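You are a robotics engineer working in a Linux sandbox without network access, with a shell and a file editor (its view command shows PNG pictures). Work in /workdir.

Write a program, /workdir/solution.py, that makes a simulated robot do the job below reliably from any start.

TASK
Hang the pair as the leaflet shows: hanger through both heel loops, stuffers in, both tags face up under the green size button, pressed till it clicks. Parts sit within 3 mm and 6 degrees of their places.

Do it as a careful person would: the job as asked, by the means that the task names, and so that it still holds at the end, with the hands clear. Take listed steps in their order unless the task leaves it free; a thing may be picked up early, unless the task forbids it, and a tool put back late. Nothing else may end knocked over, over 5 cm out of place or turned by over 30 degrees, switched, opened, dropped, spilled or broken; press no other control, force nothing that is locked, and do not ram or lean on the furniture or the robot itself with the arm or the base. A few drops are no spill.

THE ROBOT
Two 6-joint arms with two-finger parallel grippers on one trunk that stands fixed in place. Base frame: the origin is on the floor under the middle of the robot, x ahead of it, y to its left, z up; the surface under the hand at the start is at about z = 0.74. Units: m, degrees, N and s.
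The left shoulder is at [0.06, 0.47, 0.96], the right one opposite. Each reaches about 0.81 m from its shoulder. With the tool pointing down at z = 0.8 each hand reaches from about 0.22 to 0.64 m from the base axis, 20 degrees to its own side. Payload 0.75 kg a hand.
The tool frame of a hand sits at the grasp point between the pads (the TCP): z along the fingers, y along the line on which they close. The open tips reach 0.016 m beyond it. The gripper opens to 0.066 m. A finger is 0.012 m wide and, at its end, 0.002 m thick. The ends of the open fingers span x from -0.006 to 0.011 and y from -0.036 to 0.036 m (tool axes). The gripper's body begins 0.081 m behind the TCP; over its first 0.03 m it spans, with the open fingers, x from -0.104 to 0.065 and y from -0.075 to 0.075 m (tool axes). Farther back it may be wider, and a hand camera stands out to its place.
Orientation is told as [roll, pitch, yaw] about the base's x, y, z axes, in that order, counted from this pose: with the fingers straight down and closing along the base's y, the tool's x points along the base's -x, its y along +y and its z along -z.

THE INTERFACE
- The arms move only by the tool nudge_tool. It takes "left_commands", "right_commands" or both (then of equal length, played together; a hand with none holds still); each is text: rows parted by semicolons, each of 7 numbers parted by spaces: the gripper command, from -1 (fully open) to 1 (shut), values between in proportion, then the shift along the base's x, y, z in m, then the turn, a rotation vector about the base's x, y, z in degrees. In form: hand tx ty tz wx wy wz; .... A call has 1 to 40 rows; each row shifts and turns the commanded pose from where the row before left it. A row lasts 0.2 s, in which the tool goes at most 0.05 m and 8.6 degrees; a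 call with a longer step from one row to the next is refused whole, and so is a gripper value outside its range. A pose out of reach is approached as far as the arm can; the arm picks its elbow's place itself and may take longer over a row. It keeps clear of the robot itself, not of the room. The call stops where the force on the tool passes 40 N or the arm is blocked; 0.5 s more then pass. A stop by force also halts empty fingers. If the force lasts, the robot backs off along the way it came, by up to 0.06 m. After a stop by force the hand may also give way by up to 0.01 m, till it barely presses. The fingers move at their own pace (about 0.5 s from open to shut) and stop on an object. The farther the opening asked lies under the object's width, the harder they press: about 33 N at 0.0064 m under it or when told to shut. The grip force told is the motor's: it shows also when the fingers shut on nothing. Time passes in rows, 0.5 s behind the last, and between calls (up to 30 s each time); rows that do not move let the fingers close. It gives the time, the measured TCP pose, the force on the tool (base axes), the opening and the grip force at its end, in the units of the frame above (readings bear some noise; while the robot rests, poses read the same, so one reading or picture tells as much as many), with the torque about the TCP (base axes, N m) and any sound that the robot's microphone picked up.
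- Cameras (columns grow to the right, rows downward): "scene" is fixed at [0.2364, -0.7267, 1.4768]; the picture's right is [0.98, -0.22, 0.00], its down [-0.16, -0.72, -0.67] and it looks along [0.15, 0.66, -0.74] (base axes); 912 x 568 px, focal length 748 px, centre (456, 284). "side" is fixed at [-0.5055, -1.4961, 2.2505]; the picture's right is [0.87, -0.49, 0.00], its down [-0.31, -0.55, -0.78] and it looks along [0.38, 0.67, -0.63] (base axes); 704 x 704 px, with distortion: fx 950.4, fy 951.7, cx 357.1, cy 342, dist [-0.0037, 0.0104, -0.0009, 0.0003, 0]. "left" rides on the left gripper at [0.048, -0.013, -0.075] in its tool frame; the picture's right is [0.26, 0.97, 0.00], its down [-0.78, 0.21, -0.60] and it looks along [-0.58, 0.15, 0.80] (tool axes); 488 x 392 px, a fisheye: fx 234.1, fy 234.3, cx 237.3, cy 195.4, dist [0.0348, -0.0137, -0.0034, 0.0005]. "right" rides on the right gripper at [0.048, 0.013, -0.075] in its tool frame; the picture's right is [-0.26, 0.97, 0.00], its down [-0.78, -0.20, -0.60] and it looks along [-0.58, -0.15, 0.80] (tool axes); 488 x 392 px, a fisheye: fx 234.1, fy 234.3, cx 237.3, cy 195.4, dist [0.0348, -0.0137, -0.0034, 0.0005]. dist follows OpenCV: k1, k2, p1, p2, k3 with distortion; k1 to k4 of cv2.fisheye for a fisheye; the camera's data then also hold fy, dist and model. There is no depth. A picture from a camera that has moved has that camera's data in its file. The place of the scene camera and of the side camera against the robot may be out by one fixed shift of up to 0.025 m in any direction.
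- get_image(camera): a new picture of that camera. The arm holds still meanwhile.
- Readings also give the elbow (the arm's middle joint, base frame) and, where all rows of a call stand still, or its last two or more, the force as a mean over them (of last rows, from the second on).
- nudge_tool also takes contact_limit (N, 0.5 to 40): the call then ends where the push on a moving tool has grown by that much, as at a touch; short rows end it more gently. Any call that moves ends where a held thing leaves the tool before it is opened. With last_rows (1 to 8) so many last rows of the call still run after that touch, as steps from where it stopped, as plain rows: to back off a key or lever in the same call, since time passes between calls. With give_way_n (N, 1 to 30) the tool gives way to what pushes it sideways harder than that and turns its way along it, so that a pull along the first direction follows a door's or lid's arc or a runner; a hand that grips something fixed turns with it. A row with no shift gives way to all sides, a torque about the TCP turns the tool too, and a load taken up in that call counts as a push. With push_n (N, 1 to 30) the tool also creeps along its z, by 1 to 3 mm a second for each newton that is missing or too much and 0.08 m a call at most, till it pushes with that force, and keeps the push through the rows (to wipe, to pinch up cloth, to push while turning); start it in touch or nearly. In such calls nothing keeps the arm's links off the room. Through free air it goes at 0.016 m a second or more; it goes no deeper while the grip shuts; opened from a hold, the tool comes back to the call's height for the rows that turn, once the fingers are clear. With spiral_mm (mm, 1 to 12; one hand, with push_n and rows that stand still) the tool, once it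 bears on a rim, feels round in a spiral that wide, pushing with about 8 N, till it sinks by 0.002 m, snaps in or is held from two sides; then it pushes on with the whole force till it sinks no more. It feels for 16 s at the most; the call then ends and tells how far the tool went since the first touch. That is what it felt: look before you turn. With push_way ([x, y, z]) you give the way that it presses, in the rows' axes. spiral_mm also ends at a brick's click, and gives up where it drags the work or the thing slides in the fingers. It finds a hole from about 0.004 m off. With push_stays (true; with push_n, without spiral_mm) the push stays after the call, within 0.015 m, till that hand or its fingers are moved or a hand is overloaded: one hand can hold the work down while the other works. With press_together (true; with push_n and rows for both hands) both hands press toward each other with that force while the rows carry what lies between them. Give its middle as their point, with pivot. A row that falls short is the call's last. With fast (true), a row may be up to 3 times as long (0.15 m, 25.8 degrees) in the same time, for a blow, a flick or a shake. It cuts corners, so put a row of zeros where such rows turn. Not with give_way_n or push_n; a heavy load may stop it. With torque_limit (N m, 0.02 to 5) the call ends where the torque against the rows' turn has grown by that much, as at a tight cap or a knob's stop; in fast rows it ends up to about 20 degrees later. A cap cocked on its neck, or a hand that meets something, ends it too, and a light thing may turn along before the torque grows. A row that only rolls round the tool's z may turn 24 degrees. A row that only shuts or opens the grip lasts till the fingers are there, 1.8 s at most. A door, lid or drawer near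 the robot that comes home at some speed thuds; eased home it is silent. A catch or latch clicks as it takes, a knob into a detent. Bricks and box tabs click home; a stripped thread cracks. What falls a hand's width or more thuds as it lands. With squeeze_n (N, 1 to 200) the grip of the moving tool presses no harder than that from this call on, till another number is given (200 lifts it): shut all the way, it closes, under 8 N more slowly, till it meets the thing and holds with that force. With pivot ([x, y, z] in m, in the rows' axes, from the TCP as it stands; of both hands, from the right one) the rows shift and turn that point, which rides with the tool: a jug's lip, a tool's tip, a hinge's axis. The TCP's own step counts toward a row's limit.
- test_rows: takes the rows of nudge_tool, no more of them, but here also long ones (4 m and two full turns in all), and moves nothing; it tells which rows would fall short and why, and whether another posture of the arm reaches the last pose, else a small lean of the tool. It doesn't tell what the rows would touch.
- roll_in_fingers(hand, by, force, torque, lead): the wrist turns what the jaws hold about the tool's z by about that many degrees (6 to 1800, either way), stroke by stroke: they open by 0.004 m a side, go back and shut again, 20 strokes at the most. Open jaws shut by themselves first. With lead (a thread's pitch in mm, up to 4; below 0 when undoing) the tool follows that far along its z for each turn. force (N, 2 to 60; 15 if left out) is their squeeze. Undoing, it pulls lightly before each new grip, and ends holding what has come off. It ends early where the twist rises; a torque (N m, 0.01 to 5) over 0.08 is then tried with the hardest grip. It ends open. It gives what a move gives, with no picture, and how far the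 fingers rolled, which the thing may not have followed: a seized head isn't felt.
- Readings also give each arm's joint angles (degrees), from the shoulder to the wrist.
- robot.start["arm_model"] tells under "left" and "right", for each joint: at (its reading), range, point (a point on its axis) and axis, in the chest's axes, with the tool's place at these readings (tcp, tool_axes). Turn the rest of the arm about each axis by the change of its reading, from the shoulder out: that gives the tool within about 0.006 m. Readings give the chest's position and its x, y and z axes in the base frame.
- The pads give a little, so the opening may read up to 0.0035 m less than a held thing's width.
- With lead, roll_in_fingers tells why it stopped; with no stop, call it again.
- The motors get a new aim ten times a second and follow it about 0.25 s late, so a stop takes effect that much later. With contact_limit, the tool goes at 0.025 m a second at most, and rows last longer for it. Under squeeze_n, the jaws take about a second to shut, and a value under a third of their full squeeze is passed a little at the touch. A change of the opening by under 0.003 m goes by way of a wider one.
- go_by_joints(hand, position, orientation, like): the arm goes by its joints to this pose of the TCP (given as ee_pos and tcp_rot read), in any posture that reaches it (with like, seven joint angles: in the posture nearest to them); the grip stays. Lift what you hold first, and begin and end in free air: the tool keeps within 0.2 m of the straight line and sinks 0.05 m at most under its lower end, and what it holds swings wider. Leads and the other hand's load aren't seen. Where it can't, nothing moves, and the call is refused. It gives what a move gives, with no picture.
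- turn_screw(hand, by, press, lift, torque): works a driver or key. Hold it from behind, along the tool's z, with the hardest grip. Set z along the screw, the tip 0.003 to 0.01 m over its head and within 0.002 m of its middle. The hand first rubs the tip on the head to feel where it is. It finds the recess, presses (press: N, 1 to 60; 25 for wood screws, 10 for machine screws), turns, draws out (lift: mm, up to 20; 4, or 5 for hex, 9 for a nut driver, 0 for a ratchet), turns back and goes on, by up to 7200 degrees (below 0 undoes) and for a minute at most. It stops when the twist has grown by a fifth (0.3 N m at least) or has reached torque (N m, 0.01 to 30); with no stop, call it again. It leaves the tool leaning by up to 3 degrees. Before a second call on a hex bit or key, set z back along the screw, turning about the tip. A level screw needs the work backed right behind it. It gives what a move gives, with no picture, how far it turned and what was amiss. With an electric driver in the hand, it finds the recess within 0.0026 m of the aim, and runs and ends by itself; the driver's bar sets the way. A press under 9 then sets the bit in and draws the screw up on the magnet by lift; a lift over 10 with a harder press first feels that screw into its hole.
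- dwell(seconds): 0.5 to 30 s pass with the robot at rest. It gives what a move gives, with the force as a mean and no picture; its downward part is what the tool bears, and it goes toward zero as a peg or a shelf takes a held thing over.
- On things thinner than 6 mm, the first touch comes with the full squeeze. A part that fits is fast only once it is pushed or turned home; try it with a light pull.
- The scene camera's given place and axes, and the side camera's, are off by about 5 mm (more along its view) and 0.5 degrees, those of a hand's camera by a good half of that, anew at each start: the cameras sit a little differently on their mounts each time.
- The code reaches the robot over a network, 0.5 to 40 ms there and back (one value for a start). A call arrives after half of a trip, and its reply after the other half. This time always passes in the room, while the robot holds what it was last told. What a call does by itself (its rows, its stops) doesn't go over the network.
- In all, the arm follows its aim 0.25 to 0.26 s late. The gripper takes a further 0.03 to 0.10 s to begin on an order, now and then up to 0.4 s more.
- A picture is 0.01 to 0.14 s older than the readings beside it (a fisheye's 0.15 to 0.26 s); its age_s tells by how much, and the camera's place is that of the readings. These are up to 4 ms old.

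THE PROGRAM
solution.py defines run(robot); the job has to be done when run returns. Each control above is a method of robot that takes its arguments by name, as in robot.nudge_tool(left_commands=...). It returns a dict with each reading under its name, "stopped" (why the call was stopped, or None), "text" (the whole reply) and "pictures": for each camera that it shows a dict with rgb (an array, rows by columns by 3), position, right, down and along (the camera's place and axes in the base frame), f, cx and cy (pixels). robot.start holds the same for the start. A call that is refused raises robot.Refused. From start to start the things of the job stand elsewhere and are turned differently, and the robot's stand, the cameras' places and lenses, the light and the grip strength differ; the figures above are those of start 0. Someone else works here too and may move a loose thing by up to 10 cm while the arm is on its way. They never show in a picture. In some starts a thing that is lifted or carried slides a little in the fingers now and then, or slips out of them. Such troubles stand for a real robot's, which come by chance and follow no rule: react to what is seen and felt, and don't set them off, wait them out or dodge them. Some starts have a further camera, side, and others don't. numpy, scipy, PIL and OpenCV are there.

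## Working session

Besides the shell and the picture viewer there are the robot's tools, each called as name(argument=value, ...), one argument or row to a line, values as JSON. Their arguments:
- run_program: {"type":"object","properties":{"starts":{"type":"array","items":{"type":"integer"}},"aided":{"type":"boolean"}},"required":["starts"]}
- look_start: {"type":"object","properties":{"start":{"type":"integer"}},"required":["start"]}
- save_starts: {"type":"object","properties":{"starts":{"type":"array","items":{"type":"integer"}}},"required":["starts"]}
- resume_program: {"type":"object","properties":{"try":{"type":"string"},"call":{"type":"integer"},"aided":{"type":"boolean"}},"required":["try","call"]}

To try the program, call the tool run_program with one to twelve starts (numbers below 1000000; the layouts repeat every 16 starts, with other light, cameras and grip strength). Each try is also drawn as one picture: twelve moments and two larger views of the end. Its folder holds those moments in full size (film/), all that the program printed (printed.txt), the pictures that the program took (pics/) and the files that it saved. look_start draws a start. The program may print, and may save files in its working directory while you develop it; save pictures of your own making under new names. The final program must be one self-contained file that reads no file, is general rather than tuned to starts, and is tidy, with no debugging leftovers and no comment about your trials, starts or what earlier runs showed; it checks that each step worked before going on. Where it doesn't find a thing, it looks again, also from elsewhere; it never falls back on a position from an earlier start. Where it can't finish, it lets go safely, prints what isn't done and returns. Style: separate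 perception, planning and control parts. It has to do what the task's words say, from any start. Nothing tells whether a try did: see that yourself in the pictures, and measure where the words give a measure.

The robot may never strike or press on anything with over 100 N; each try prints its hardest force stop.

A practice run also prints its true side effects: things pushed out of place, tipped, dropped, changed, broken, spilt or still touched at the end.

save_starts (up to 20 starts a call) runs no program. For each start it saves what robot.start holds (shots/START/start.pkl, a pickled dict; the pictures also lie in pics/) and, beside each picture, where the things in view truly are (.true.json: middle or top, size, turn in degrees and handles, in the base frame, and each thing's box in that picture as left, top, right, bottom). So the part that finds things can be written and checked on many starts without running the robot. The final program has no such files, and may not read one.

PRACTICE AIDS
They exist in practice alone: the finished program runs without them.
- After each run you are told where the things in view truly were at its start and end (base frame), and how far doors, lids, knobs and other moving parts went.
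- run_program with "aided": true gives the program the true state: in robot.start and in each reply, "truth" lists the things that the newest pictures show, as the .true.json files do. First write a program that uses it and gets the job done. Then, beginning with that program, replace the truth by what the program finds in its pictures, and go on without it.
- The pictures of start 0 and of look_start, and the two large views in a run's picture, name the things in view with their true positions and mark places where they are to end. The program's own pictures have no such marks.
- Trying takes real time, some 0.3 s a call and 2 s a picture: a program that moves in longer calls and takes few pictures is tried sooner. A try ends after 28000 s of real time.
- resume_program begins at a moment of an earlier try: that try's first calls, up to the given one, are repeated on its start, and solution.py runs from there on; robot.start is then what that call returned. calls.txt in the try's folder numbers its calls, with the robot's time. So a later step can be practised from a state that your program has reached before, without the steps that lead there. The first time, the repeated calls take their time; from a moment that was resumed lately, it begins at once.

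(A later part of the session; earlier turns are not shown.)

```bash
cd /workdir && cat dev/fshoe.py dev/fall.py dev/exlib.py dev/ba.py; cat v/layouts.txt
```

```text
from shapes import *
N=28; TH=(np.arange(N))*2*math.pi/N
C=lambda ks:np.array([np.cos(k*TH) for k in ks]); Sn=lambda ks:np.array([np.sin(k*TH) for k in ks])
BX=np.vstack([C(range(4)),Sn((1,2))]); BY=np.vstack([Sn((1,2,3,4)),C(range(3))]); BZ=C(range(5))
# x0,x1(half len), half width, y2, z0,z1,z2
init=[(88,78,31,3,1.5,2,1.5),(89,83,35,3,8,2,1.5),(89,82,34,3,17,0,1),(86,76,33,3,28,-1,1),(72,62,30,3,41,-3,0),(56,45,27,1,51,-2,2),(48,36,23.5,0,60,1,5),(48,37,25,0,63,1,5),(48,33,21.5,0,66,1,5),(48,29,18,0,62,1,5),(48,30,20,0,20,0,0)]
P={}
for r,(x0,x1,w,y2,z0,z1,z2) in enumerate(init):
    for k,v in enumerate((x0,x1*1.05,0,-x1*.05,0,0)): P['x%d_%d'%(r,k)]=float(v)
    for k,v in enumerate((w*1.08,y2,w*.12,0,0,0,0)): P['y%d_%d'%(r,k)]=float(v)
    for k,v in enumerate((z0,z1,z2,0,0)): P['z%d_%d'%(r,k)]=float(v)
NR=len(init)
P.update(lz=74.,lr=7.5,lt=1.2,lw=4.6,tx=9.,tz=50.,sw=9.,stl=.35,lx=0.,ly=0.)
for k,(y,z) in enumerate(((-31,34),(-28,48),(-17,59),(0,63),(17,59),(28,48),(31,34))): P.update({'sx%d'%k:98.,'sy%d'%k:float(y),'sz_%d'%k:float(z)})
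LOOP=[(4.5,45),(2,64),(-3,67.8),(-7,72),(-7,77.8),(-3,82),(3,82),(7,77.8),(7.5,70),(6.5,58)]
for k,(x,z) in enumerate(LOOP): P.update({'lpx%d'%k:float(x),'lpz%d'%k:float(z)})
def rings(P):
    return np.array([np.c_[np.array([P['x%d_%d'%(r,k)] for k in range(6)])@BX,np.array([P['y%d_%d'%(r,k)] for k in range(7)])@BY,np.array([P['z%d_%d'%(r,k)] for k in range(5)])@BZ] for r in range(NR)])
def rear(n,a,b,gap=1): 
    k=np.abs(np.arange(N)+.5-N/2); return [a if x<n else 'unknown' if x<n+gap else b for x in k]
def shoe(P,side):
    R=rings(P)*(1,side,1); col=rear(10,'purple','cloth')
    body=loft(R,['unknown','sole','sole',rear(4,'purple','cloth',3),'cloth','cloth','cloth',col,col,col,rear(10,'lining','unknown'),'lining'])
    w=P['lw']; path=np.array([(P['lpx%d'%k],P['lpz%d'%k]) for k in range(10)]); nrm=unit(np.gradient(path,axis=0))@[[0,1],[-1,0]]*0.5
    loop=loft([[(a[0],-w,a[1]),(a[0],w,a[1]),(b[0],w,b[1]),(b[0],-w,b[1])] for a,b in zip(path+nrm,path-nrm)],'cloth')
    c=np.array([(P['sx%d'%k],side*P['sy%d'%k],P['sz_%d'%k]) for k in range(7)]); out=unit((c-(0,0,30))*(0,1,1))
    a=(np.array([1,0,0])-P['stl']*out*np.maximum(out[:,2:],0.3))*P['sw']
    strap=loft(np.stack([c-a,c+a,c+a-5*out,c-a-5*out],1),'cloth')
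    return Mesh([body,loop,strap])
def stuffer(P):
    return Mesh([loft([level(oval(0,0,P['sa']-d,P['sb']-d,P['sp'],20),z) for d,z in ((P['sd0'],0),(0,P['sz0']),(P['sdm'],P['sz1']),(P['sd1'],P['sz2']),(P['sd2'],64))],'pulp')])
P.update(sa=20.,sb=15.5,sp=2.5,sd0=2.,sz0=5.,sdm=0.,sz1=56.,sd1=1.5,sz2=61.5,sd2=5.)
def pose(x,y,a): return flat(x*MM,y*MM,TABLE_Z,(a+90)*DEG)@flat(-.082,0)
P.update(AX=340.,AY=-564.,AA=165.,BX=498.,BY=-72.,BA=-119.,SX=420.,SY=-301.,SA=109.,JX=360.,JY=-160.,JA=0.)
JP=dict(JIG); JP.update(bz=5.5,cx0=-72,cx1=-18,cy=19.5,dx0=-82.5,dx1=6.8,dz0=62.5,dz1=70.2,wx0=-41.3,wx1=-15.4,wy0=25,wy1=50.3,wz0=62.7,wz1=74.7,pz=79,pt=82)
SIDE=(1,-1)
def build(P):
    return [(shoe(P,SIDE[0]),pose(P['AX'],P['AY'],P['AA'])),(shoe(P,SIDE[1]),pose(P['BX'],P['BY'],P['BA'])),(stuffer(P),flat(P['SX']*MM,P['SY']*MM,TABLE_Z,(P['SA']+90)*DEG))]
def reg(P):
    R=rings(P); z=R[0,:,2]
    return np.r_[(R[1,:,0].max()-min(P['lpx%d'%k] for k in range(10))+.5-181)*3,(R[1,:,1].max()-R[1,:,1].min()-72)*2,(R[8,0,2]-83)*1,z[9:20]*1.,(R[0,:,:2]-R[1,:,:2]).ravel()*.05,(R[2,:,:2]-R[1,:,:2]).ravel()*.05,(R[3,:,:2]-R[2,:,:2]).ravel()*.03,(R[7]-(R[6]+R[8])/2).ravel()*.1,(R[8]-(R[7]+R[9])/2).ravel()*.1]
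if __name__=='__main__':
    views=load('006_start4','shoeA','heelA','stuffer','shoeB')
    P0,poses=pickle.load(open('v/shoe0.pkl','rb'))
    for v,p in zip(views,poses): v.pose=p
    F={k:3. for k in P if not k.startswith(('x10','y10','z10','J'))}; F.update({k:.3 for k in 'AX AY AA BX BY BA SX SY SA sa sb sp stl'.split()}); F.update(lt=.3,lr=1)
    for k in ('lx','ly'): del F[k]
    for k in F:
        if k[0]=='x' and k[-1] in '45' or k[0]=='y' and k[-1] in '456': F[k]=2. if int(k[1])<5 else .7
    for rep in range(2): sd=solve(views,build,P,F,(5,4,3,3,2.5) if rep==0 else (3,2,2,1.5,1.2,1),reg=reg,most=400,lm=0.5)
    show({k:v for k,v in P.items() if k[0] not in 'xyz'},sd)
    B=build(P)
    montage([overlay(v,B[:1],size=380) for v in views[:16]]+[overlay(v,B[2:],size=380) for v in views[16:19]]+[overlay(v,B[1:2],size=380) for v in views[19:]],5,'v/m.png')
    pickle.dump((P,[v.pose for v in views]),open('v/shoe1.pkl','wb'))
from fshoe import *
import frest
np.set_printoptions(suppress=True,linewidth=200,precision=2)
SP=pickle.load(open('v/shoe3.pkl','rb'))[0]; RP=pickle.load(open('v/rest.pkl','rb'))[0]
ML={1:shoe(SP,1),-1:shoe(SP,-1)}; MS=stuffer(SP); MR=rest(sub(RP,'r_')); MH=hanger(sub(RP,'h_')); MK=tag(sub(RP,'t_'),'kraft'); MW=tag(sub(RP,'t_'),'white'); MB={c:button(sub(RP,'b_'),c) for c in ('green','yellow','red')}
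f=lambda x,y,z,a=0:flat(x*MM,y*MM,z*MM,a*DEG)
def jig2(P):
    g=type('o',(),P); o=[(g.bx0,-g.by),(g.bx1,-g.by),(g.bx1,g.by),(g.bx0,g.by)]
    L=[loft([level(o,0),level(o,g.bz)],['unknown','table','metal']),box(g.cx0,g.cx1,-g.cy,g.cy,g.bz,g.dz0,'blue'),box(g.dx0,g.dx1,-g.dy,g.dy,g.dz0,g.dz1,'white')]
    for s in (-1,1):
        L+=[box(g.wx0,g.wx1,s*g.wy0,s*g.wy1,g.wz0,g.wz1,'white'),turned(0,s*g.py,[(g.pr,g.dz1+.01),(g.pr,g.pz),(1.2,g.pt)],'steel',10)]
    return Mesh(L)
if __name__=='__main__':
  views=load('005_start0','jig'); d=pickle.load(open('shots/0/start.pkl','rb'))
  P=dict(JP); P.update(X=335.8,Y=-49.4,A=1.); P.update(ax=358.,ay=-362.,aa=13.,bx=470.,b_y=87.,ba=1.,s1x=251.,s1y=-248.,s2x=355.,s2y=-174.)
  def build(P):
    R=f(297.85,250.85,740,-7.38)
    return [(jig2(P),f(P['X'],P['Y'],740,P['A'])),(ML[1],pose(P['ax'],P['ay'],P['aa'])),(ML[-1],pose(P['bx'],P['b_y'],P['ba'])),(MS,f(P['s1x'],P['s1y'],740,-26)),(MS,f(P['s2x'],P['s2y'],740,198)),(MR,R),(MH,R@f(17,65,22.3)),(MK,R@f(20,-35.3,22.1)),(MW,R@f(20,-100.3,22.1)),(MB['yellow'],f(420,220,740)),(MB['red'],f(460,280,740)),(MB['green'],f(201,334,740))]
  for v in views: lock(v,build(P)[:1])
  solve(views,lambda P:build(P)[:1],P,{},(8,5,3,2))
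  views+=[View(d,d['pictures'][c],(0.02,0.02),c) for c in ('scene','side')]
  for v in views[-2:]: lock(v,build(P))
  F={k:3. for k in JIG if k!='ptr'}; F.update(X=10,Y=10,A=5,by=0.3); F.update({k:.3 for k in 'ax ay aa bx b_y ba s1x s1y s2x s2y'.split()})
  sd=solve(views,build,P,F,(4,3,3,2,2,1.5,1.2,1,1),most=250); show(P,sd)
  montage([overlay(v,build(P),size=640) for v in views[4:]],3,'v/m2.png')
import numpy as np, pickle, os, time, math, cv2
from scipy.spatial.transform import Rotation as Rot
R0=np.diag([-1.,1.,-1.])
def rpy2R(rpy): return Rot.from_euler('xyz',rpy,degrees=True).as_matrix()@R0
def R2rpy(R): return Rot.from_matrix(R@R0).as_euler('xyz',degrees=True)
def Rz(a): c,s=math.cos(math.radians(a)),math.sin(math.radians(a)); return np.array([[c,-s,0],[s,c,0],[0,0,1.]])
def Ry(a): c,s=math.cos(math.radians(a)),math.sin(math.radians(a)); return np.array([[c,0,s],[0,1,0],[-s,0,c]])
def Rx(a): c,s=math.cos(math.radians(a)),math.sin(math.radians(a)); return np.array([[1,0,0],[0,c,-s],[0,s,c]])
def orth(M):
    u,_,v=np.linalg.svd(M); return u@v
CAM={'left':(np.array([0.048,-0.013,-0.075]),orth(np.array([[0.26,0.97,0],[-0.78,0.21,-0.60],[-0.58,0.15,0.80]]).T)),
     'right':(np.array([0.048,0.013,-0.075]),orth(np.array([[-0.26,0.97,0],[-0.78,-0.20,-0.60],[-0.58,-0.15,0.80]]).T))}
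SG={'left':-1,'right':1}
LT=0.1997
def shoulder(h): return np.array([0.06,-0.47*SG[h],0.96])
def fk(h,q):
    s=SG[h]; A=Rz(s*q[0])@Ry(q[1]); B=A@Ry(q[2]); R=B@Rz(s*q[3])@Ry(q[4])@Rz(s*q[5])
    return shoulder(h)+A@[0.06,0,0.3]+B[:,2]*0.3+R[:,2]*LT,R
def ik(h,p,R,maxr=0.597):
    s=SG[h]; W=p-LT*R[:,2]-shoulder(h); d=np.linalg.norm(W); L1=math.hypot(.06,.3); L2=.3
    if d>maxr or d<0.12: return None
    psi=math.degrees(math.atan2(W[1],W[0])); r=math.hypot(W[0],W[1])
    bend=math.degrees(math.acos((d*d-L1*L1-L2*L2)/(2*L1*L2)))
    up=math.degrees(math.atan2(r,W[2])-math.acos((d*d+L1*L1-L2*L2)/(2*L1*d)))
    off=math.degrees(math.atan2(.06,.3)); j2=up-off; j4=bend+off
    M=(Rz(psi)@Ry(j2+j4)).T@R
    b=math.degrees(math.acos(np.clip(M[2,2],-1,1))); a=math.degrees(math.atan2(M[1,2],M[0,2])); c=math.degrees(math.atan2(M[2,1],-M[2,0]))
    q=np.array([s*psi,j2,j4,s*a,b,s*c])
    if not(-100<j2<66 and j4<170 and abs(a)<110 and 12<b<122 and abs(c)<171): return None
    return q
def q6(j): return np.array([j[0],j[1],j[3],j[4],j[5],j[6]])
def project(c,P):
    P=np.atleast_2d(P); X=(P-np.array(c['position']))@np.array([c['right'],c['down'],c['along']]).T
    m=c.get('model')
    if m=='fisheye':
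        r=np.hypot(X[:,0],X[:,1])+1e-12; t=np.arctan2(r,X[:,2]); k=c['dist']; td=t*(1+k[0]*t**2+k[1]*t**4+k[2]*t**6+k[3]*t**8)
        x=X[:,0]/r*td; y=X[:,1]/r*td
    else:
        x=X[:,0]/X[:,2]; y=X[:,1]/X[:,2]
        if m=='radial':
            k=c['dist']; r2=x*x+y*y; g=1+k[0]*r2+k[1]*r2*r2+k[4]*r2**3
            x,y=x*g+2*k[2]*x*y+k[3]*(r2+2*x*x),y*g+k[2]*(r2+2*y*y)+2*k[3]*x*y
    return np.c_[c['f']*x+c['cx'],c.get('fy',c['f'])*y+c['cy']]
def rays(c,uv):
    uv=np.atleast_2d(uv).astype(float); x=(uv[:,0]-c['cx'])/c['f']; y=(uv[:,1]-c['cy'])/c.get('fy',c['f'])
    if c.get('model')=='fisheye':
        td=np.hypot(x,y)+1e-12; t=td.copy(); k=c['dist']
        for _ in range(8): t=td/(1+k[0]*t**2+k[1]*t**4+k[2]*t**6+k[3]*t**8)
        d=np.c_[x/td*np.sin(t),y/td*np.sin(t),np.cos(t)]
    else:
        d=np.c_[x,y,np.ones(len(x))]; d/=np.linalg.norm(d,axis=1)[:,None]
    return d@np.array([c['right'],c['down'],c['along']])
def onplane(c,uv,z):
    d=rays(c,uv); o=np.array(c['position']); return o+d*((z-o[2])/d[:,2])[:,None]
class Ex:
    def __init__(s,robot):
        s.r=robot; s.last=robot.start; s.log=[]
        s.cmd={h:[np.array(robot.start[h+'_ee_pos']),rpy2R(robot.start[h+'_tcp_rot'])] for h in('left','right')}
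        s.grip={'left':-1,'right':-1}
        s.rec('start',robot.start)
    def rec(s,tag,rep,**kw):
        d={k:v for k,v in rep.items()}
        d['tag']=tag; d['cmd']={h:[s.cmd[h][0].copy(),s.cmd[h][1].copy()] for h in s.cmd}; d.update(kw)
        s.log.append(d)
    def save(s): pickle.dump(s.log,open('log.pkl','wb'))
    def pose(s,h): return np.array(s.last[h+'_ee_pos']),rpy2R(s.last[h+'_tcp_rot'])
    def path(s,h,poses,still=0,tag='move',**kw):
        rows=[]; p0,Ra=s.cmd[h]
        for p,R in poses:
            rows.append('%.3f '%s.grip[h]+' '.join('%.6f'%v for v in np.r_[p-p0,Rot.from_matrix(R@Ra.T).as_rotvec(degrees=True)])); p0,Ra=p,R
        rows+=['%.3f 0 0 0 0 0 0'%s.grip[h]]*still
        for i in range(0,len(rows),40):
            s.last=s.r.nudge_tool(**{h+'_commands':'; '.join(rows[i:i+40])},**kw)
        s.cmd[h]=[p0,Ra]
        s.rec(tag,s.last,hand=h)
        q,Q=s.pose(h)
        print(tag,h,'t=%.1f'%s.last['clock'],'to',np.round(p0,4),'err mm',np.round((q-p0)*1e3,1),'deg',np.round(Rot.from_matrix(Q@Ra.T).as_rotvec(degrees=True),1),'F',s.last[h+'_contact_force'],'gap',s.last[h+'_finger_gap'],s.last['stopped'] or '')
        return s.last
    def move(s,h,p,R=None,grip=None,step=0.03,astep=8,**kw):
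        p0,Ra=s.cmd[h]
        if R is None: R=Ra
        if grip is not None: s.grip[h]=grip
        d=np.array(p)-p0; w=Rot.from_matrix(R@Ra.T).as_rotvec(degrees=True)
        n=int(max(1,math.ceil(np.linalg.norm(d)/step),math.ceil(np.linalg.norm(w)/astep)))
        return s.path(h,[(p0+d*k/n,Rot.from_rotvec(w*k/n,degrees=True).as_matrix()@Ra) for k in range(1,n+1)],**kw)
    def jposes(s,h,qa,qb):
        for n in range(1,200):
            P=[fk(h,qa+(qb-qa)*k/n) for k in range(n+1)]
            if all(np.linalg.norm(a[0]-b[0])<0.035 and Rot.from_matrix(a[1]@b[1].T).magnitude()<0.135 for a,b in zip(P,P[1:])): return P[1:]
    def jmove(s,h,p,R,lift=None,back=None,**kw):
        pts=[s.cmd[h]]
        if lift:
            for pp,RR in (s.cmd[h],(p,R)):
                u=pp.copy(); u[2]=max(u[2],lift)
                d=shoulder(h)-u; d[2]=0; d/=np.linalg.norm(d)
                for k in range(30):
                    if ik(h,u,RR) is not None: break
                    u=u+d*0.005
                if ik(h,u,RR) is not None: pts.append((u,RR))
        pts.append((p,R))
        Q=[ik(h,a,b,0.605) for a,b in pts]; poses=[]
        for a,b in zip(Q,Q[1:]): poses+=s.jposes(h,a,b)
        return s.path(h,poses,**kw)
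    def pic(s,cam,tag='pic'):
        r=s.r.get_image(camera=cam); 
        d=dict(s.last); d.update(r); s.rec(tag,d,cam=cam); return r
    def view(s,h,target,dist,dirv,off=(0,-0.2),zmin=0.77,ok=None):
        """pose with camera at target - dist*dirv"""
        c,Rc=CAM[h]; v=Rc@np.array([off[0],off[1],1.]); v/=np.linalg.norm(v)
        dirv=np.array(dirv,float); dirv/=np.linalg.norm(dirv)
        B=Rot.align_vectors([dirv],[v])[0].as_matrix(); best=None; qc=ik(h,*s.cmd[h],0.605)
        for a in range(0,360,10):
            R=Rot.from_rotvec(dirv*a,degrees=True).as_matrix()@B
            p=np.array(target)-dirv*dist-R@c
            q=ik(h,p,R)
            if q is None: continue
            w=.04 if s.grip[h]<0 else .008
            pts=p+np.array([[0,w,.016],[0,-w,.016],[-.104,.04,-.081],[-.104,-.04,-.081],[.065,.03,-.075],[.065,-.03,-.075],[0,.075,-.081],[0,-.075,-.081]])@R.T
            if pts[:,2].min()<zmin or (ok and not ok(pts)): continue
            cost=100*(1+R[2,2])+0.2*np.abs(q-qc).sum()
            if best is None or cost<best[0]: best=(cost,p,R)
        return best
    def look(s,h,target,dist,dirv,tag='look',lift=None,**kw):
        b=s.view(h,target,dist,dirv,**kw)
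        if b is None: print('no view',tag,h,target,dirv); return None
        s.jmove(h,b[1],b[2],lift=lift,still=1,tag=tag+'_m')
        return s.pic(h,tag)
import sys; sys.path.insert(0,'/workdir/dev')
import lib, pickle, json
S=lib.load('30'); globals().update({k:v for k,v in S.__dict__.items() if not k.startswith('__')})
from mont import pics, montage
from scipy.spatial.transform import Rotation as Rot
def toolpose(d,h):
    return frame(d[h+'_ee_pos'],Rot.from_euler('xyz',d[h+'_tcp_rot'],degrees=True).as_matrix()@np.diag([-1.,1,-1]))
GROUND=flat(0,0,TABLE_Z)
class View:
    def __init__(s,d,p,sig=(0.01,0.06),name=None):
        s.d=d; s.pic=Picture(p); s.pose=s.pic.told_pose.copy(); s.prior=s.pose.copy(); s.sig=sig; s.extra=[]; s.ground=GROUND; s.cam=name or d.get('cam'); s.key=id(s)
    def bodies(s,B):
        inv=inverse(s.pose); return [(m,inv@T) for m,T in B]
    def outlines(s,B,spacing=3,most=400):
        bb=s.bodies(B); al=bb+s.extra; g=inverse(s.pose)@s.ground
        return [Outline(s.pic,b,al,g,spacing,most) for b in bb],bb
def lock(v,B,reach=40):
    for r in (reach,6):
        O,bb=v.outlines(B); O=[o for o in O if len(o)]
        if not O: return
        sc=sum(o.shift_scores(r) for o in O); sc=cv2.GaussianBlur(sc,(0,0),1.5 if r>10 else .5)
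        y,x=np.unravel_index(sc.argmax(),sc.shape); c=np.vstack([o.pixels for o in O]).mean(0)
        a,b=v.pic.rays([c,c+(x-r,y-r)]); v.pose=v.pose@frame((0,0,0),rot(np.cross(b,a)))
def solve(views,build,P,free,widths=(6,4,3,2,1.5,1.2,1),reg=None,verbose=True,most=400,lm=0.0):
< truncated lines 231-285 >
..., 'left', 'side'] [0.3343, 0.1179, 0.985] [0.2686, -0.1099, 1.0719] [-0.0, -0.0002, 0.9601] [ 0.2364 -0.7267  1.4768] 747.7 None 234.1 (392, 488, 3)
    barcode tag [0.285, 0.152, 0.763] [0.04, 0.058, 0.001] -97.0
    green size button [0.201, 0.334, 0.748] [0.019, 0.019, 0.016] -103.0
    kraft tag [0.294, 0.216, 0.763] [0.04, 0.058, 0.001] -97.0
    leaflet [0.714, -0.053, 0.873] [0.42, 0.193, 0.265] -82.0
    light blue trainer [0.358, -0.362, 0.782] [0.072, 0.181, 0.083] 13.0
    light blue trainer [0.47, 0.087, 0.782] [0.072, 0.181, 0.083] 1.0
    pulp stuffer [0.251, -0.248, 0.772] [0.031, 0.04, 0.064] -116.0
    pulp stuffer [0.355, -0.174, 0.772] [0.031, 0.04, 0.064] 108.0
    red size button [0.46, 0.28, 0.748] [0.019, 0.019, 0.016] -90.0
    studded hanger [0.297, 0.316, 0.771] [0.124, 0.092, 0.019] -97.0
    tag rest [0.298, 0.251, 0.751] [0.26, 0.08, 0.022] -97.0
    yellow size button [0.42, 0.22, 0.748] [0.019, 0.019, 0.016] -90.0
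== 1 ['scene', 'right', 'left', 'side'] [0.3221, 0.1476, 1.013] [0.3571, -0.2176, 1.0119] [-0.0002, 0.0001, 0.96] [ 0.8109 -0.4521  1.6256] 578.1 None 234.1 (392, 488, 3)
    barcode tag [0.388, 0.132, 0.763] [0.04, 0.058, 0.001] -81.0
    green size button [0.263, 0.268, 0.748] [0.019, 0.019, 0.016] 163.0
    kraft tag [0.377, 0.196, 0.763] [0.04, 0.058, 0.001] -81.0
    leaflet [0.721, 0.06, 0.873] [0.42, 0.193, 0.265] -74.0
    light blue trainer [0.401, -0.258, 0.782] [0.072, 0.181, 0.083] -164.0
    light blue trainer [0.434, -0.474, 0.782] [0.072, 0.181, 0.083] -94.0
    pulp stuffer [0.261, -0.169, 0.772] [0.031, 0.04, 0.064] 27.0
    pulp stuffer [0.601, -0.306, 0.772] [0.031, 0.04, 0.064] 46.0
    red size button [0.51, 0.28, 0.748] [0.019, 0.019, 0.016] -90.0
    studded hanger [0.352, 0.294, 0.771] [0.124, 0.092, 0.019] -81.0
    tag rest [0.372, 0.231, 0.751] [0.26, 0.08, 0.022] -81.0
    yellow size button [0.47, 0.22, 0.748] [0.019, 0.019, 0.016] -90.0
== 2 ['scene', 'right', 'left', 'side'] [0.381, 0.1729, 0.9857] [0.3314, -0.1224, 0.9851] [-0.0, 0.0001, 0.9601] [ 0.2329 -0.8178  1.4035] 752.8 None 234.1 (392, 488, 3)
    barcode tag [0.422, 0.14, 0.763] [0.04, 0.058, 0.001] -97.0
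    green size button [0.499, 0.032, 0.748] [0.019, 0.019, 0.016] 81.0
    kraft tag [0.43, 0.204, 0.763] [0.04, 0.058, 0.001] -97.0
    light blue trainer [0.566, -0.257, 0.782] [0.072, 0.181, 0.083] -44.0
    light blue trainer [0.657, -0.428, 0.782] [0.072, 0.181, 0.083] 103.0
    pulp stuffer [0.424, -0.307, 0.772] [0.031, 0.04, 0.064] 38.0
    pulp stuffer [0.429, 0.046, 0.772] [0.031, 0.04, 0.064] 36.0
    red size button [0.66, 0.23, 0.748] [0.019, 0.019, 0.016] -90.0
    studded hanger [0.434, 0.305, 0.771] [0.124, 0.092, 0.019] -97.0
    tag rest [0.435, 0.239, 0.751] [0.26, 0.08, 0.022] -97.0
    yellow size button [0.62, 0.17, 0.748] [0.019, 0.019, 0.016] -90.0
== 3 ['scene', 'right', 'left', 'side'] [0.3535, 0.0181, 0.9826] [0.346, -0.2837, 1.0977] [0.0, -0.0001, 0.9599] [ 0.1729 -0.7824  1.5359] 668.7 None 234.1 (392, 488, 3)
    barcode tag [0.323, -0.032, 0.763] [0.04, 0.058, 0.001] -76.0
    green size button [0.513, 0.097, 0.748] [0.019, 0.019, 0.016] -137.0
    kraft tag [0.307, 0.031, 0.763] [0.04, 0.058, 0.001] -76.0
    light blue trainer [0.317, -0.45, 0.782] [0.072, 0.181, 0.083] 141.0
    light blue trainer [0.444, -0.236, 0.782] [0.072, 0.181, 0.083] -170.0
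    pulp stuffer [0.258, -0.247, 0.772] [0.031, 0.04, 0.064] -166.0
    pulp stuffer [0.627, -0.23, 0.772] [0.031, 0.04, 0.064] -171.0
    red size button [0.51, 0.18, 0.748] [0.019, 0.019, 0.016] -90.0
    studded hanger [0.274, 0.126, 0.771] [0.124, 0.092, 0.019] -76.0
    tag rest [0.299, 0.065, 0.751] [0.26, 0.08, 0.022] -76.0
    yellow size button [0.47, 0.12, 0.748] [0.019, 0.019, 0.016] -90.0
== 4 ['scene', 'right', 'left', 'side'] [0.3455, 0.0784, 0.9834] [0.3144, -0.1637, 1.0583] [-0.0001, 0.0001, 0.9599] [ 0.2097 -0.9926  1.3995] 623.0 None 234.1 (392, 488, 3)
    barcode tag [0.33, 0.067, 0.763] [0.04, 0.058, 0.001] -76.0
    green size button [0.253, -0.252, 0.748] [0.019, 0.019, 0.016] 40.0
    kraft tag [0.314, 0.13, 0.763] [0.04, 0.058, 0.001] -76.0
    light blue trainer [0.34, -0.564, 0.782] [0.072, 0.181, 0.083] 165.0
    light blue trainer [0.498, -0.072, 0.782] [0.072, 0.181, 0.083] -119.0
    pulp stuffer [0.262, -0.032, 0.772] [0.031, 0.04, 0.064] -166.0
    pulp stuffer [0.42, -0.301, 0.772] [0.031, 0.04, 0.064] 109.0
    red size button [0.51, 0.18, 0.748] [0.019, 0.019, 0.016] -90.0
    studded hanger [0.282, 0.225, 0.771] [0.124, 0.092, 0.019] -76.0
    tag rest [0.306, 0.164, 0.751] [0.26, 0.08, 0.022] -76.0
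    yellow size button [0.47, 0.12, 0.748] [0.019, 0.019, 0.016] -90.0
== 5 ['scene', 'right', 'left', 'side'] [0.4157, 0.2369, 1.0102] [0.3265, -0.1381, 1.0497] [-0.0001, 0.0001, 0.96] [ 0.3497 -0.6251  1.45  ] 712.0 None 234.1 (392, 488, 3)
    barcode tag [0.395, 0.183, 0.763] [0.04, 0.058, 0.001] -97.0
    green size button [0.506, -0.124, 0.748] [0.019, 0.019, 0.016] -66.0
    kraft tag [0.403, 0.247, 0.763] [0.04, 0.058, 0.001] -97.0
    light blue trainer [0.515, -0.291, 0.782] [0.072, 0.181, 0.083] 85.0
    light blue trainer [0.656, 0.035, 0.782] [0.072, 0.181, 0.083] -61.0
    pulp stuffer [0.439, -0.129, 0.772] [0.031, 0.04, 0.064] 74.0
    pulp stuffer [0.445, -0.192, 0.772] [0.031, 0.04, 0.064] -86.0
    red size button [0.61, 0.33, 0.748] [0.019, 0.019, 0.016] -90.0
    studded hanger [0.407, 0.347, 0.771] [0.124, 0.092, 0.019] -97.0
    tag rest [0.408, 0.282, 0.751] [0.26, 0.08, 0.022] -97.0
    yellow size button [0.57, 0.27, 0.748] [0.019, 0.019, 0.016] -90.0
== 6 ['scene', 'right', 'left', 'side'] [0.2741, 0.0955, 1.0661] [0.329, -0.1304, 1.0458] [-0.0, -0.0001, 0.9599] [-0.4995 -1.053   2.036 ] 780.3 None 234.1 (392, 488, 3)
    barcode tag [0.276, 0.104, 0.763] [0.04, 0.058, 0.001] -101.0
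    green size button [0.387, 0.233, 0.748] [0.019, 0.019, 0.016] 85.0
    kraft tag [0.289, 0.168, 0.763] [0.04, 0.058, 0.001] -101.0
    leaflet [0.67, -0.139, 0.873] [0.42, 0.193, 0.265] -103.0
    light blue trainer [0.296, -0.459, 0.782] [0.072, 0.181, 0.083] -135.0
    light blue trainer [0.347, -0.254, 0.782] [0.072, 0.181, 0.083] -74.0
    pulp stuffer [0.318, 0.003, 0.772] [0.031, 0.04, 0.064] -83.0
    pulp stuffer [0.485, -0.256, 0.772] [0.031, 0.04, 0.064] 37.0
    red size button [0.46, 0.23, 0.748] [0.019, 0.019, 0.016] -90.0
    studded hanger [0.3, 0.268, 0.771] [0.124, 0.092, 0.019] -101.0
    tag rest [0.296, 0.202, 0.751] [0.26, 0.08, 0.022] -101.0
    yellow size button [0.42, 0.17, 0.748] [0.019, 0.019, 0.016] -90.0
== 7 ['scene', 'right', 'left', 'side'] [0.3801, 0.3409, 1.0473] [0.352, -0.0335, 0.9838] [0.0001, 0.0001, 0.96] [0.7245 0.711  1.5234] 674.1 None 234.1 (392, 488, 3)
    barcode tag [0.287, 0.306, 0.763] [0.04, 0.058, 0.001] -101.0
    green size button [0.306, 0.149, 0.748] [0.019, 0.019, 0.016] 10.0
    kraft tag [0.299, 0.37, 0.763] [0.04, 0.058, 0.001] -101.0
    leaflet [0.756, 0.018, 0.873] [0.42, 0.193, 0.265] -81.0
    light blue trainer [0.504, -0.214, 0.782] [0.072, 0.181, 0.083] -97.0
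    light blue trainer [0.517, -0.04, 0.782] [0.072, 0.181, 0.083] -153.0
    pulp stuffer [0.31, -0.057, 0.772] [0.031, 0.04, 0.064] 23.0
    pulp stuffer [0.381, -0.311, 0.772] [0.031, 0.04, 0.064] -45.0
    red size button [0.51, 0.38, 0.748] [0.019, 0.019, 0.016] -90.0
    studded hanger [0.309, 0.47, 0.771] [0.124, 0.092, 0.019] -101.0
    tag rest [0.306, 0.404, 0.751] [0.26, 0.08, 0.022] -101.0
    yellow size button [0.47, 0.32, 0.748] [0.019, 0.019, 0.016] -90.0
== 8 ['scene', 'right', 'left', 'side'] [0.3386, 0.1031, 0.984] [0.3188, -0.1541, 1.0667] [0.0001, 0.0001, 0.96] [-0.1341 -0.7471  1.396 ] 774.8 None 234.1 (392, 488, 3)
    barcode tag [0.344, 0.205, 0.763] [0.04, 0.058, 0.001] -88.0
    green size button [0.306, 0.126, 0.748] [0.019, 0.019, 0.016] -69.0
    kraft tag [0.342, 0.27, 0.763] [0.04, 0.058, 0.001] -88.0
    leaflet [0.7, -0.082, 0.873] [0.42, 0.193, 0.265] -97.0
    light blue trainer [0.267, -0.192, 0.782] [0.072, 0.181, 0.083] -150.0
    light blue trainer [0.527, -0.42, 0.782] [0.072, 0.181, 0.083] -2.0
    pulp stuffer [0.44, -0.185, 0.772] [0.031, 0.04, 0.064] -142.0
    pulp stuffer [0.447, -0.394, 0.772] [0.031, 0.04, 0.064] 60.0
    red size button [0.46, 0.28, 0.748] [0.019, 0.019, 0.016] -90.0
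    studded hanger [0.33, 0.369, 0.771] [0.124, 0.092, 0.019] -88.0
    tag rest [0.341, 0.305, 0.751] [0.26, 0.08, 0.022] -88.0
    yellow size button [0.42, 0.22, 0.748] [0.019, 0.019, 0.016] -90.0
== 9 ['scene', 'right', 'left', 'side'] [0.3434, 0.0857, 0.9841] [0.3226, -0.1461, 1.0296] [0.0, 0.0, 0.9601] [ 0.8398 -0.4526  1.6406] 541.0 None 234.1 (392, 488, 3)
    barcode tag [0.378, 0.098, 0.763] [0.04, 0.058, 0.001] -92.0
    green size button [0.422, -0.159, 0.748] [0.019, 0.019, 0.016] -59.0
    kraft tag [0.38, 0.163, 0.763] [0.04, 0.058, 0.001] -92.0
    light blue trainer [0.529, -0.091, 0.782] [0.072, 0.181, 0.083] -14.0
    light blue trainer [0.609, -0.344, 0.782] [0.072, 0.181, 0.083] -124.0
    pulp stuffer [0.394, 0.027, 0.772] [0.031, 0.04, 0.064] -70.0
    pulp stuffer [0.549, -0.48, 0.772] [0.031, 0.04, 0.064] -27.0
    red size button [0.56, 0.28, 0.748] [0.019, 0.019, 0.016] -90.0
    studded hanger [0.375, 0.263, 0.771] [0.124, 0.092, 0.019] -92.0
    tag rest [0.382, 0.198, 0.751] [0.26, 0.08, 0.022] -92.0
    yellow size button [0.52, 0.22, 0.748] [0.019, 0.019, 0.016] -90.0
== 10 ['scene', 'right', 'left', 'side'] [0.3166, 0.1595, 1.0683] [0.3161, -0.16, 1.0668] [0.0, -0.0, 0.9599] [0.8632 0.4523 1.5673] 698.5 None 234.1 (392, 488, 3)
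    barcode tag [0.374, 0.169, 0.763] [0.04, 0.058, 0.001] -86.0
    green size button [0.395, 0.076, 0.748] [0.019, 0.019, 0.016] 32.0
    kraft tag [0.369, 0.234, 0.763] [0.04, 0.058, 0.001] -86.0
    light blue trainer [0.52, -0.419, 0.782] [0.072, 0.181, 0.083] -41.0
    light blue trainer [0.521, -0.207, 0.782] [0.072, 0.181, 0.083] -157.0
    pulp stuffer [0.31, -0.196, 0.772] [0.031, 0.04, 0.064] -107.0
    pulp stuffer [0.341, -0.311, 0.772] [0.031, 0.04, 0.064] -10.0
    red size button [0.56, 0.28, 0.748] [0.019, 0.019, 0.016] -90.0
    studded hanger [0.352, 0.333, 0.771] [0.124, 0.092, 0.019] -86.0
    tag rest [0.366, 0.269, 0.751] [0.26, 0.08, 0.022] -86.0
    yellow size button [0.52, 0.22, 0.748] [0.019, 0.019, 0.016] -90.0
== 11 ['scene', 'right', 'left', 'side'] [0.2692, 0.1087, 1.0667] [0.3374, -0.1077, 1.0185] [-0.0002, -0.0001, 0.9599] [0.1186 0.6755 1.3562] 698.7 None 234.1 (392, 488, 3)
    barcode tag [0.382, 0.122, 0.763] [0.04, 0.058, 0.001] -87.0
    green size button [0.428, -0.107, 0.748] [0.019, 0.019, 0.016] -78.0
    kraft tag [0.378, 0.187, 0.763] [0.04, 0.058, 0.001] -87.0
    light blue trainer [0.476, -0.396, 0.782] [0.072, 0.181, 0.083] -151.0
    light blue trainer [0.559, -0.127, 0.782] [0.072, 0.181, 0.083] 41.0
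    pulp stuffer [0.316, -0.022, 0.772] [0.031, 0.04, 0.064] 121.0
    pulp stuffer [0.408, -0.228, 0.772] [0.031, 0.04, 0.064] 25.0
    red size button [0.51, 0.23, 0.748] [0.019, 0.019, 0.016] -90.0
    studded hanger [0.363, 0.286, 0.771] [0.124, 0.092, 0.019] -87.0
    tag rest [0.376, 0.222, 0.751] [0.26, 0.08, 0.022] -87.0
    yellow size button [0.47, 0.17, 0.748] [0.019, 0.019, 0.016] -90.0
== 12 ['scene', 'right', 'left', 'side'] [0.3403, 0.0979, 0.9853] [0.3161, -0.1602, 1.0882] [-0.0001, -0.0002, 0.9599] [ 0.2423 -0.8298  1.5512] 670.8 None 234.1 (392, 488, 3)
    barcode tag [0.369, 0.033, 0.763] [0.04, 0.058, 0.001] -93.0
    green size button [0.397, -0.057, 0.748] [0.019, 0.019, 0.016] 164.0
    kraft tag [0.373, 0.098, 0.763] [0.04, 0.058, 0.001] -93.0
    light blue trainer [0.411, -0.328, 0.782] [0.072, 0.181, 0.083] -71.0
    light blue trainer [0.463, -0.571, 0.782] [0.072, 0.181, 0.083] -91.0
    pulp stuffer [0.319, -0.16, 0.772] [0.031, 0.04, 0.064] -74.0
    pulp stuffer [0.577, -0.193, 0.772] [0.031, 0.04, 0.064] 158.0
    red size button [0.56, 0.13, 0.748] [0.019, 0.019, 0.016] -90.0
    studded hanger [0.37, 0.199, 0.771] [0.124, 0.092, 0.019] -93.0
    tag rest [0.375, 0.133, 0.751] [0.26, 0.08, 0.022] -93.0
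    yellow size button [0.52, 0.07, 0.748] [0.019, 0.019, 0.016] -90.0
== 13 ['scene', 'right', 'left', 'side'] [0.3516, 0.0406, 0.9835] [0.3651, -0.3285, 1.0342] [0.0001, -0.0001, 0.96] [-0.1248 -0.7264  1.8624] 780.3 None 234.1 (392, 488, 3)
    barcode tag [0.354, 0.09, 0.763] [0.04, 0.058, 0.001] -109.0
    green size button [0.601, 0.278, 0.748] [0.019, 0.019, 0.016] 95.0
    kraft tag [0.376, 0.152, 0.763] [0.04, 0.058, 0.001] -109.0
    light blue trainer [0.397, -0.308, 0.782] [0.072, 0.181, 0.083] -93.0
    light blue trainer [0.543, -0.084, 0.782] [0.072, 0.181, 0.083] 20.0
    pulp stuffer [0.386, -0.472, 0.772] [0.031, 0.04, 0.064] -180.0
    pulp stuffer [0.594, -0.326, 0.772] [0.031, 0.04, 0.064] 7.0
    red size button [0.56, 0.23, 0.748] [0.019, 0.019, 0.016] -90.0
    studded hanger [0.4, 0.249, 0.771] [0.124, 0.092, 0.019] -109.0
    tag rest [0.387, 0.185, 0.751] [0.26, 0.08, 0.022] -109.0
    yellow size button [0.52, 0.17, 0.748] [0.019, 0.019, 0.016] -90.0
== 14 ['scene', 'right', 'left', 'side'] [0.3471, 0.0704, 1.0196] [0.3484, -0.2321, 1.0886] [-0.0, -0.0001, 0.96] [ 0.0368 -0.8284  1.4247] 780.3 None 234.1 (392, 488, 3)
    barcode tag [0.348, -0.038, 0.763] [0.04, 0.058, 0.001] -95.0
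    green size button [0.479, -0.12, 0.748] [0.019, 0.019, 0.016] -49.0
    kraft tag [0.354, 0.027, 0.763] [0.04, 0.058, 0.001] -95.0
    light blue trainer [0.495, -0.405, 0.782] [0.072, 0.181, 0.083] 88.0
    light blue trainer [0.555, -0.525, 0.782] [0.072, 0.181, 0.083] -75.0
    pulp stuffer [0.358, -0.34, 0.772] [0.031, 0.04, 0.064] -49.0
    pulp stuffer [0.544, -0.038, 0.772] [0.031, 0.04, 0.064] 25.0
    red size button [0.56, 0.18, 0.748] [0.019, 0.019, 0.016] -90.0
    studded hanger [0.354, 0.127, 0.771] [0.124, 0.092, 0.019] -95.0
    tag rest [0.357, 0.062, 0.751] [0.26, 0.08, 0.022] -95.0
    yellow size button [0.52, 0.12, 0.748] [0.019, 0.019, 0.016] -90.0
== 15 ['scene', 'right', 'left', 'side'] [0.3137, 0.164, 1.0856] [0.2762, -0.0884, 1.065] [-0.0002, 0.0, 0.9599] [ 0.2327 -0.8292  1.409 ] 655.8 None 234.1 (392, 488, 3)
    barcode tag [0.401, 0.167, 0.763] [0.04, 0.058, 0.001] -101.0
    green size button [0.519, -0.037, 0.748] [0.019, 0.019, 0.016] -175.0
    kraft tag [0.414, 0.231, 0.763] [0.04, 0.058, 0.001] -101.0
    light blue trainer [0.47, -0.47, 0.782] [0.072, 0.181, 0.083] -109.0
    light blue trainer [0.57, -0.256, 0.782] [0.072, 0.181, 0.083] -169.0
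    pulp stuffer [0.42, -0.155, 0.772] [0.031, 0.04, 0.064] -62.0
    pulp stuffer [0.446, -0.225, 0.772] [0.031, 0.04, 0.064] 59.0
    studded hanger [0.425, 0.331, 0.771] [0.124, 0.092, 0.019] -101.0
    tag rest [0.421, 0.265, 0.751] [0.26, 0.08, 0.022] -101.0
    yellow size button [0.57, 0.22, 0.748] [0.019, 0.019, 0.016] -90.0
```

View /workdir/v/leaf_rect.png

```text
read_image /workdir/v/leaf_rect.png failed: ret.returncode=1, ret.stderr=b'convert: the picture is 4100x2665 pixels; each side may be at most 4096\n'
```

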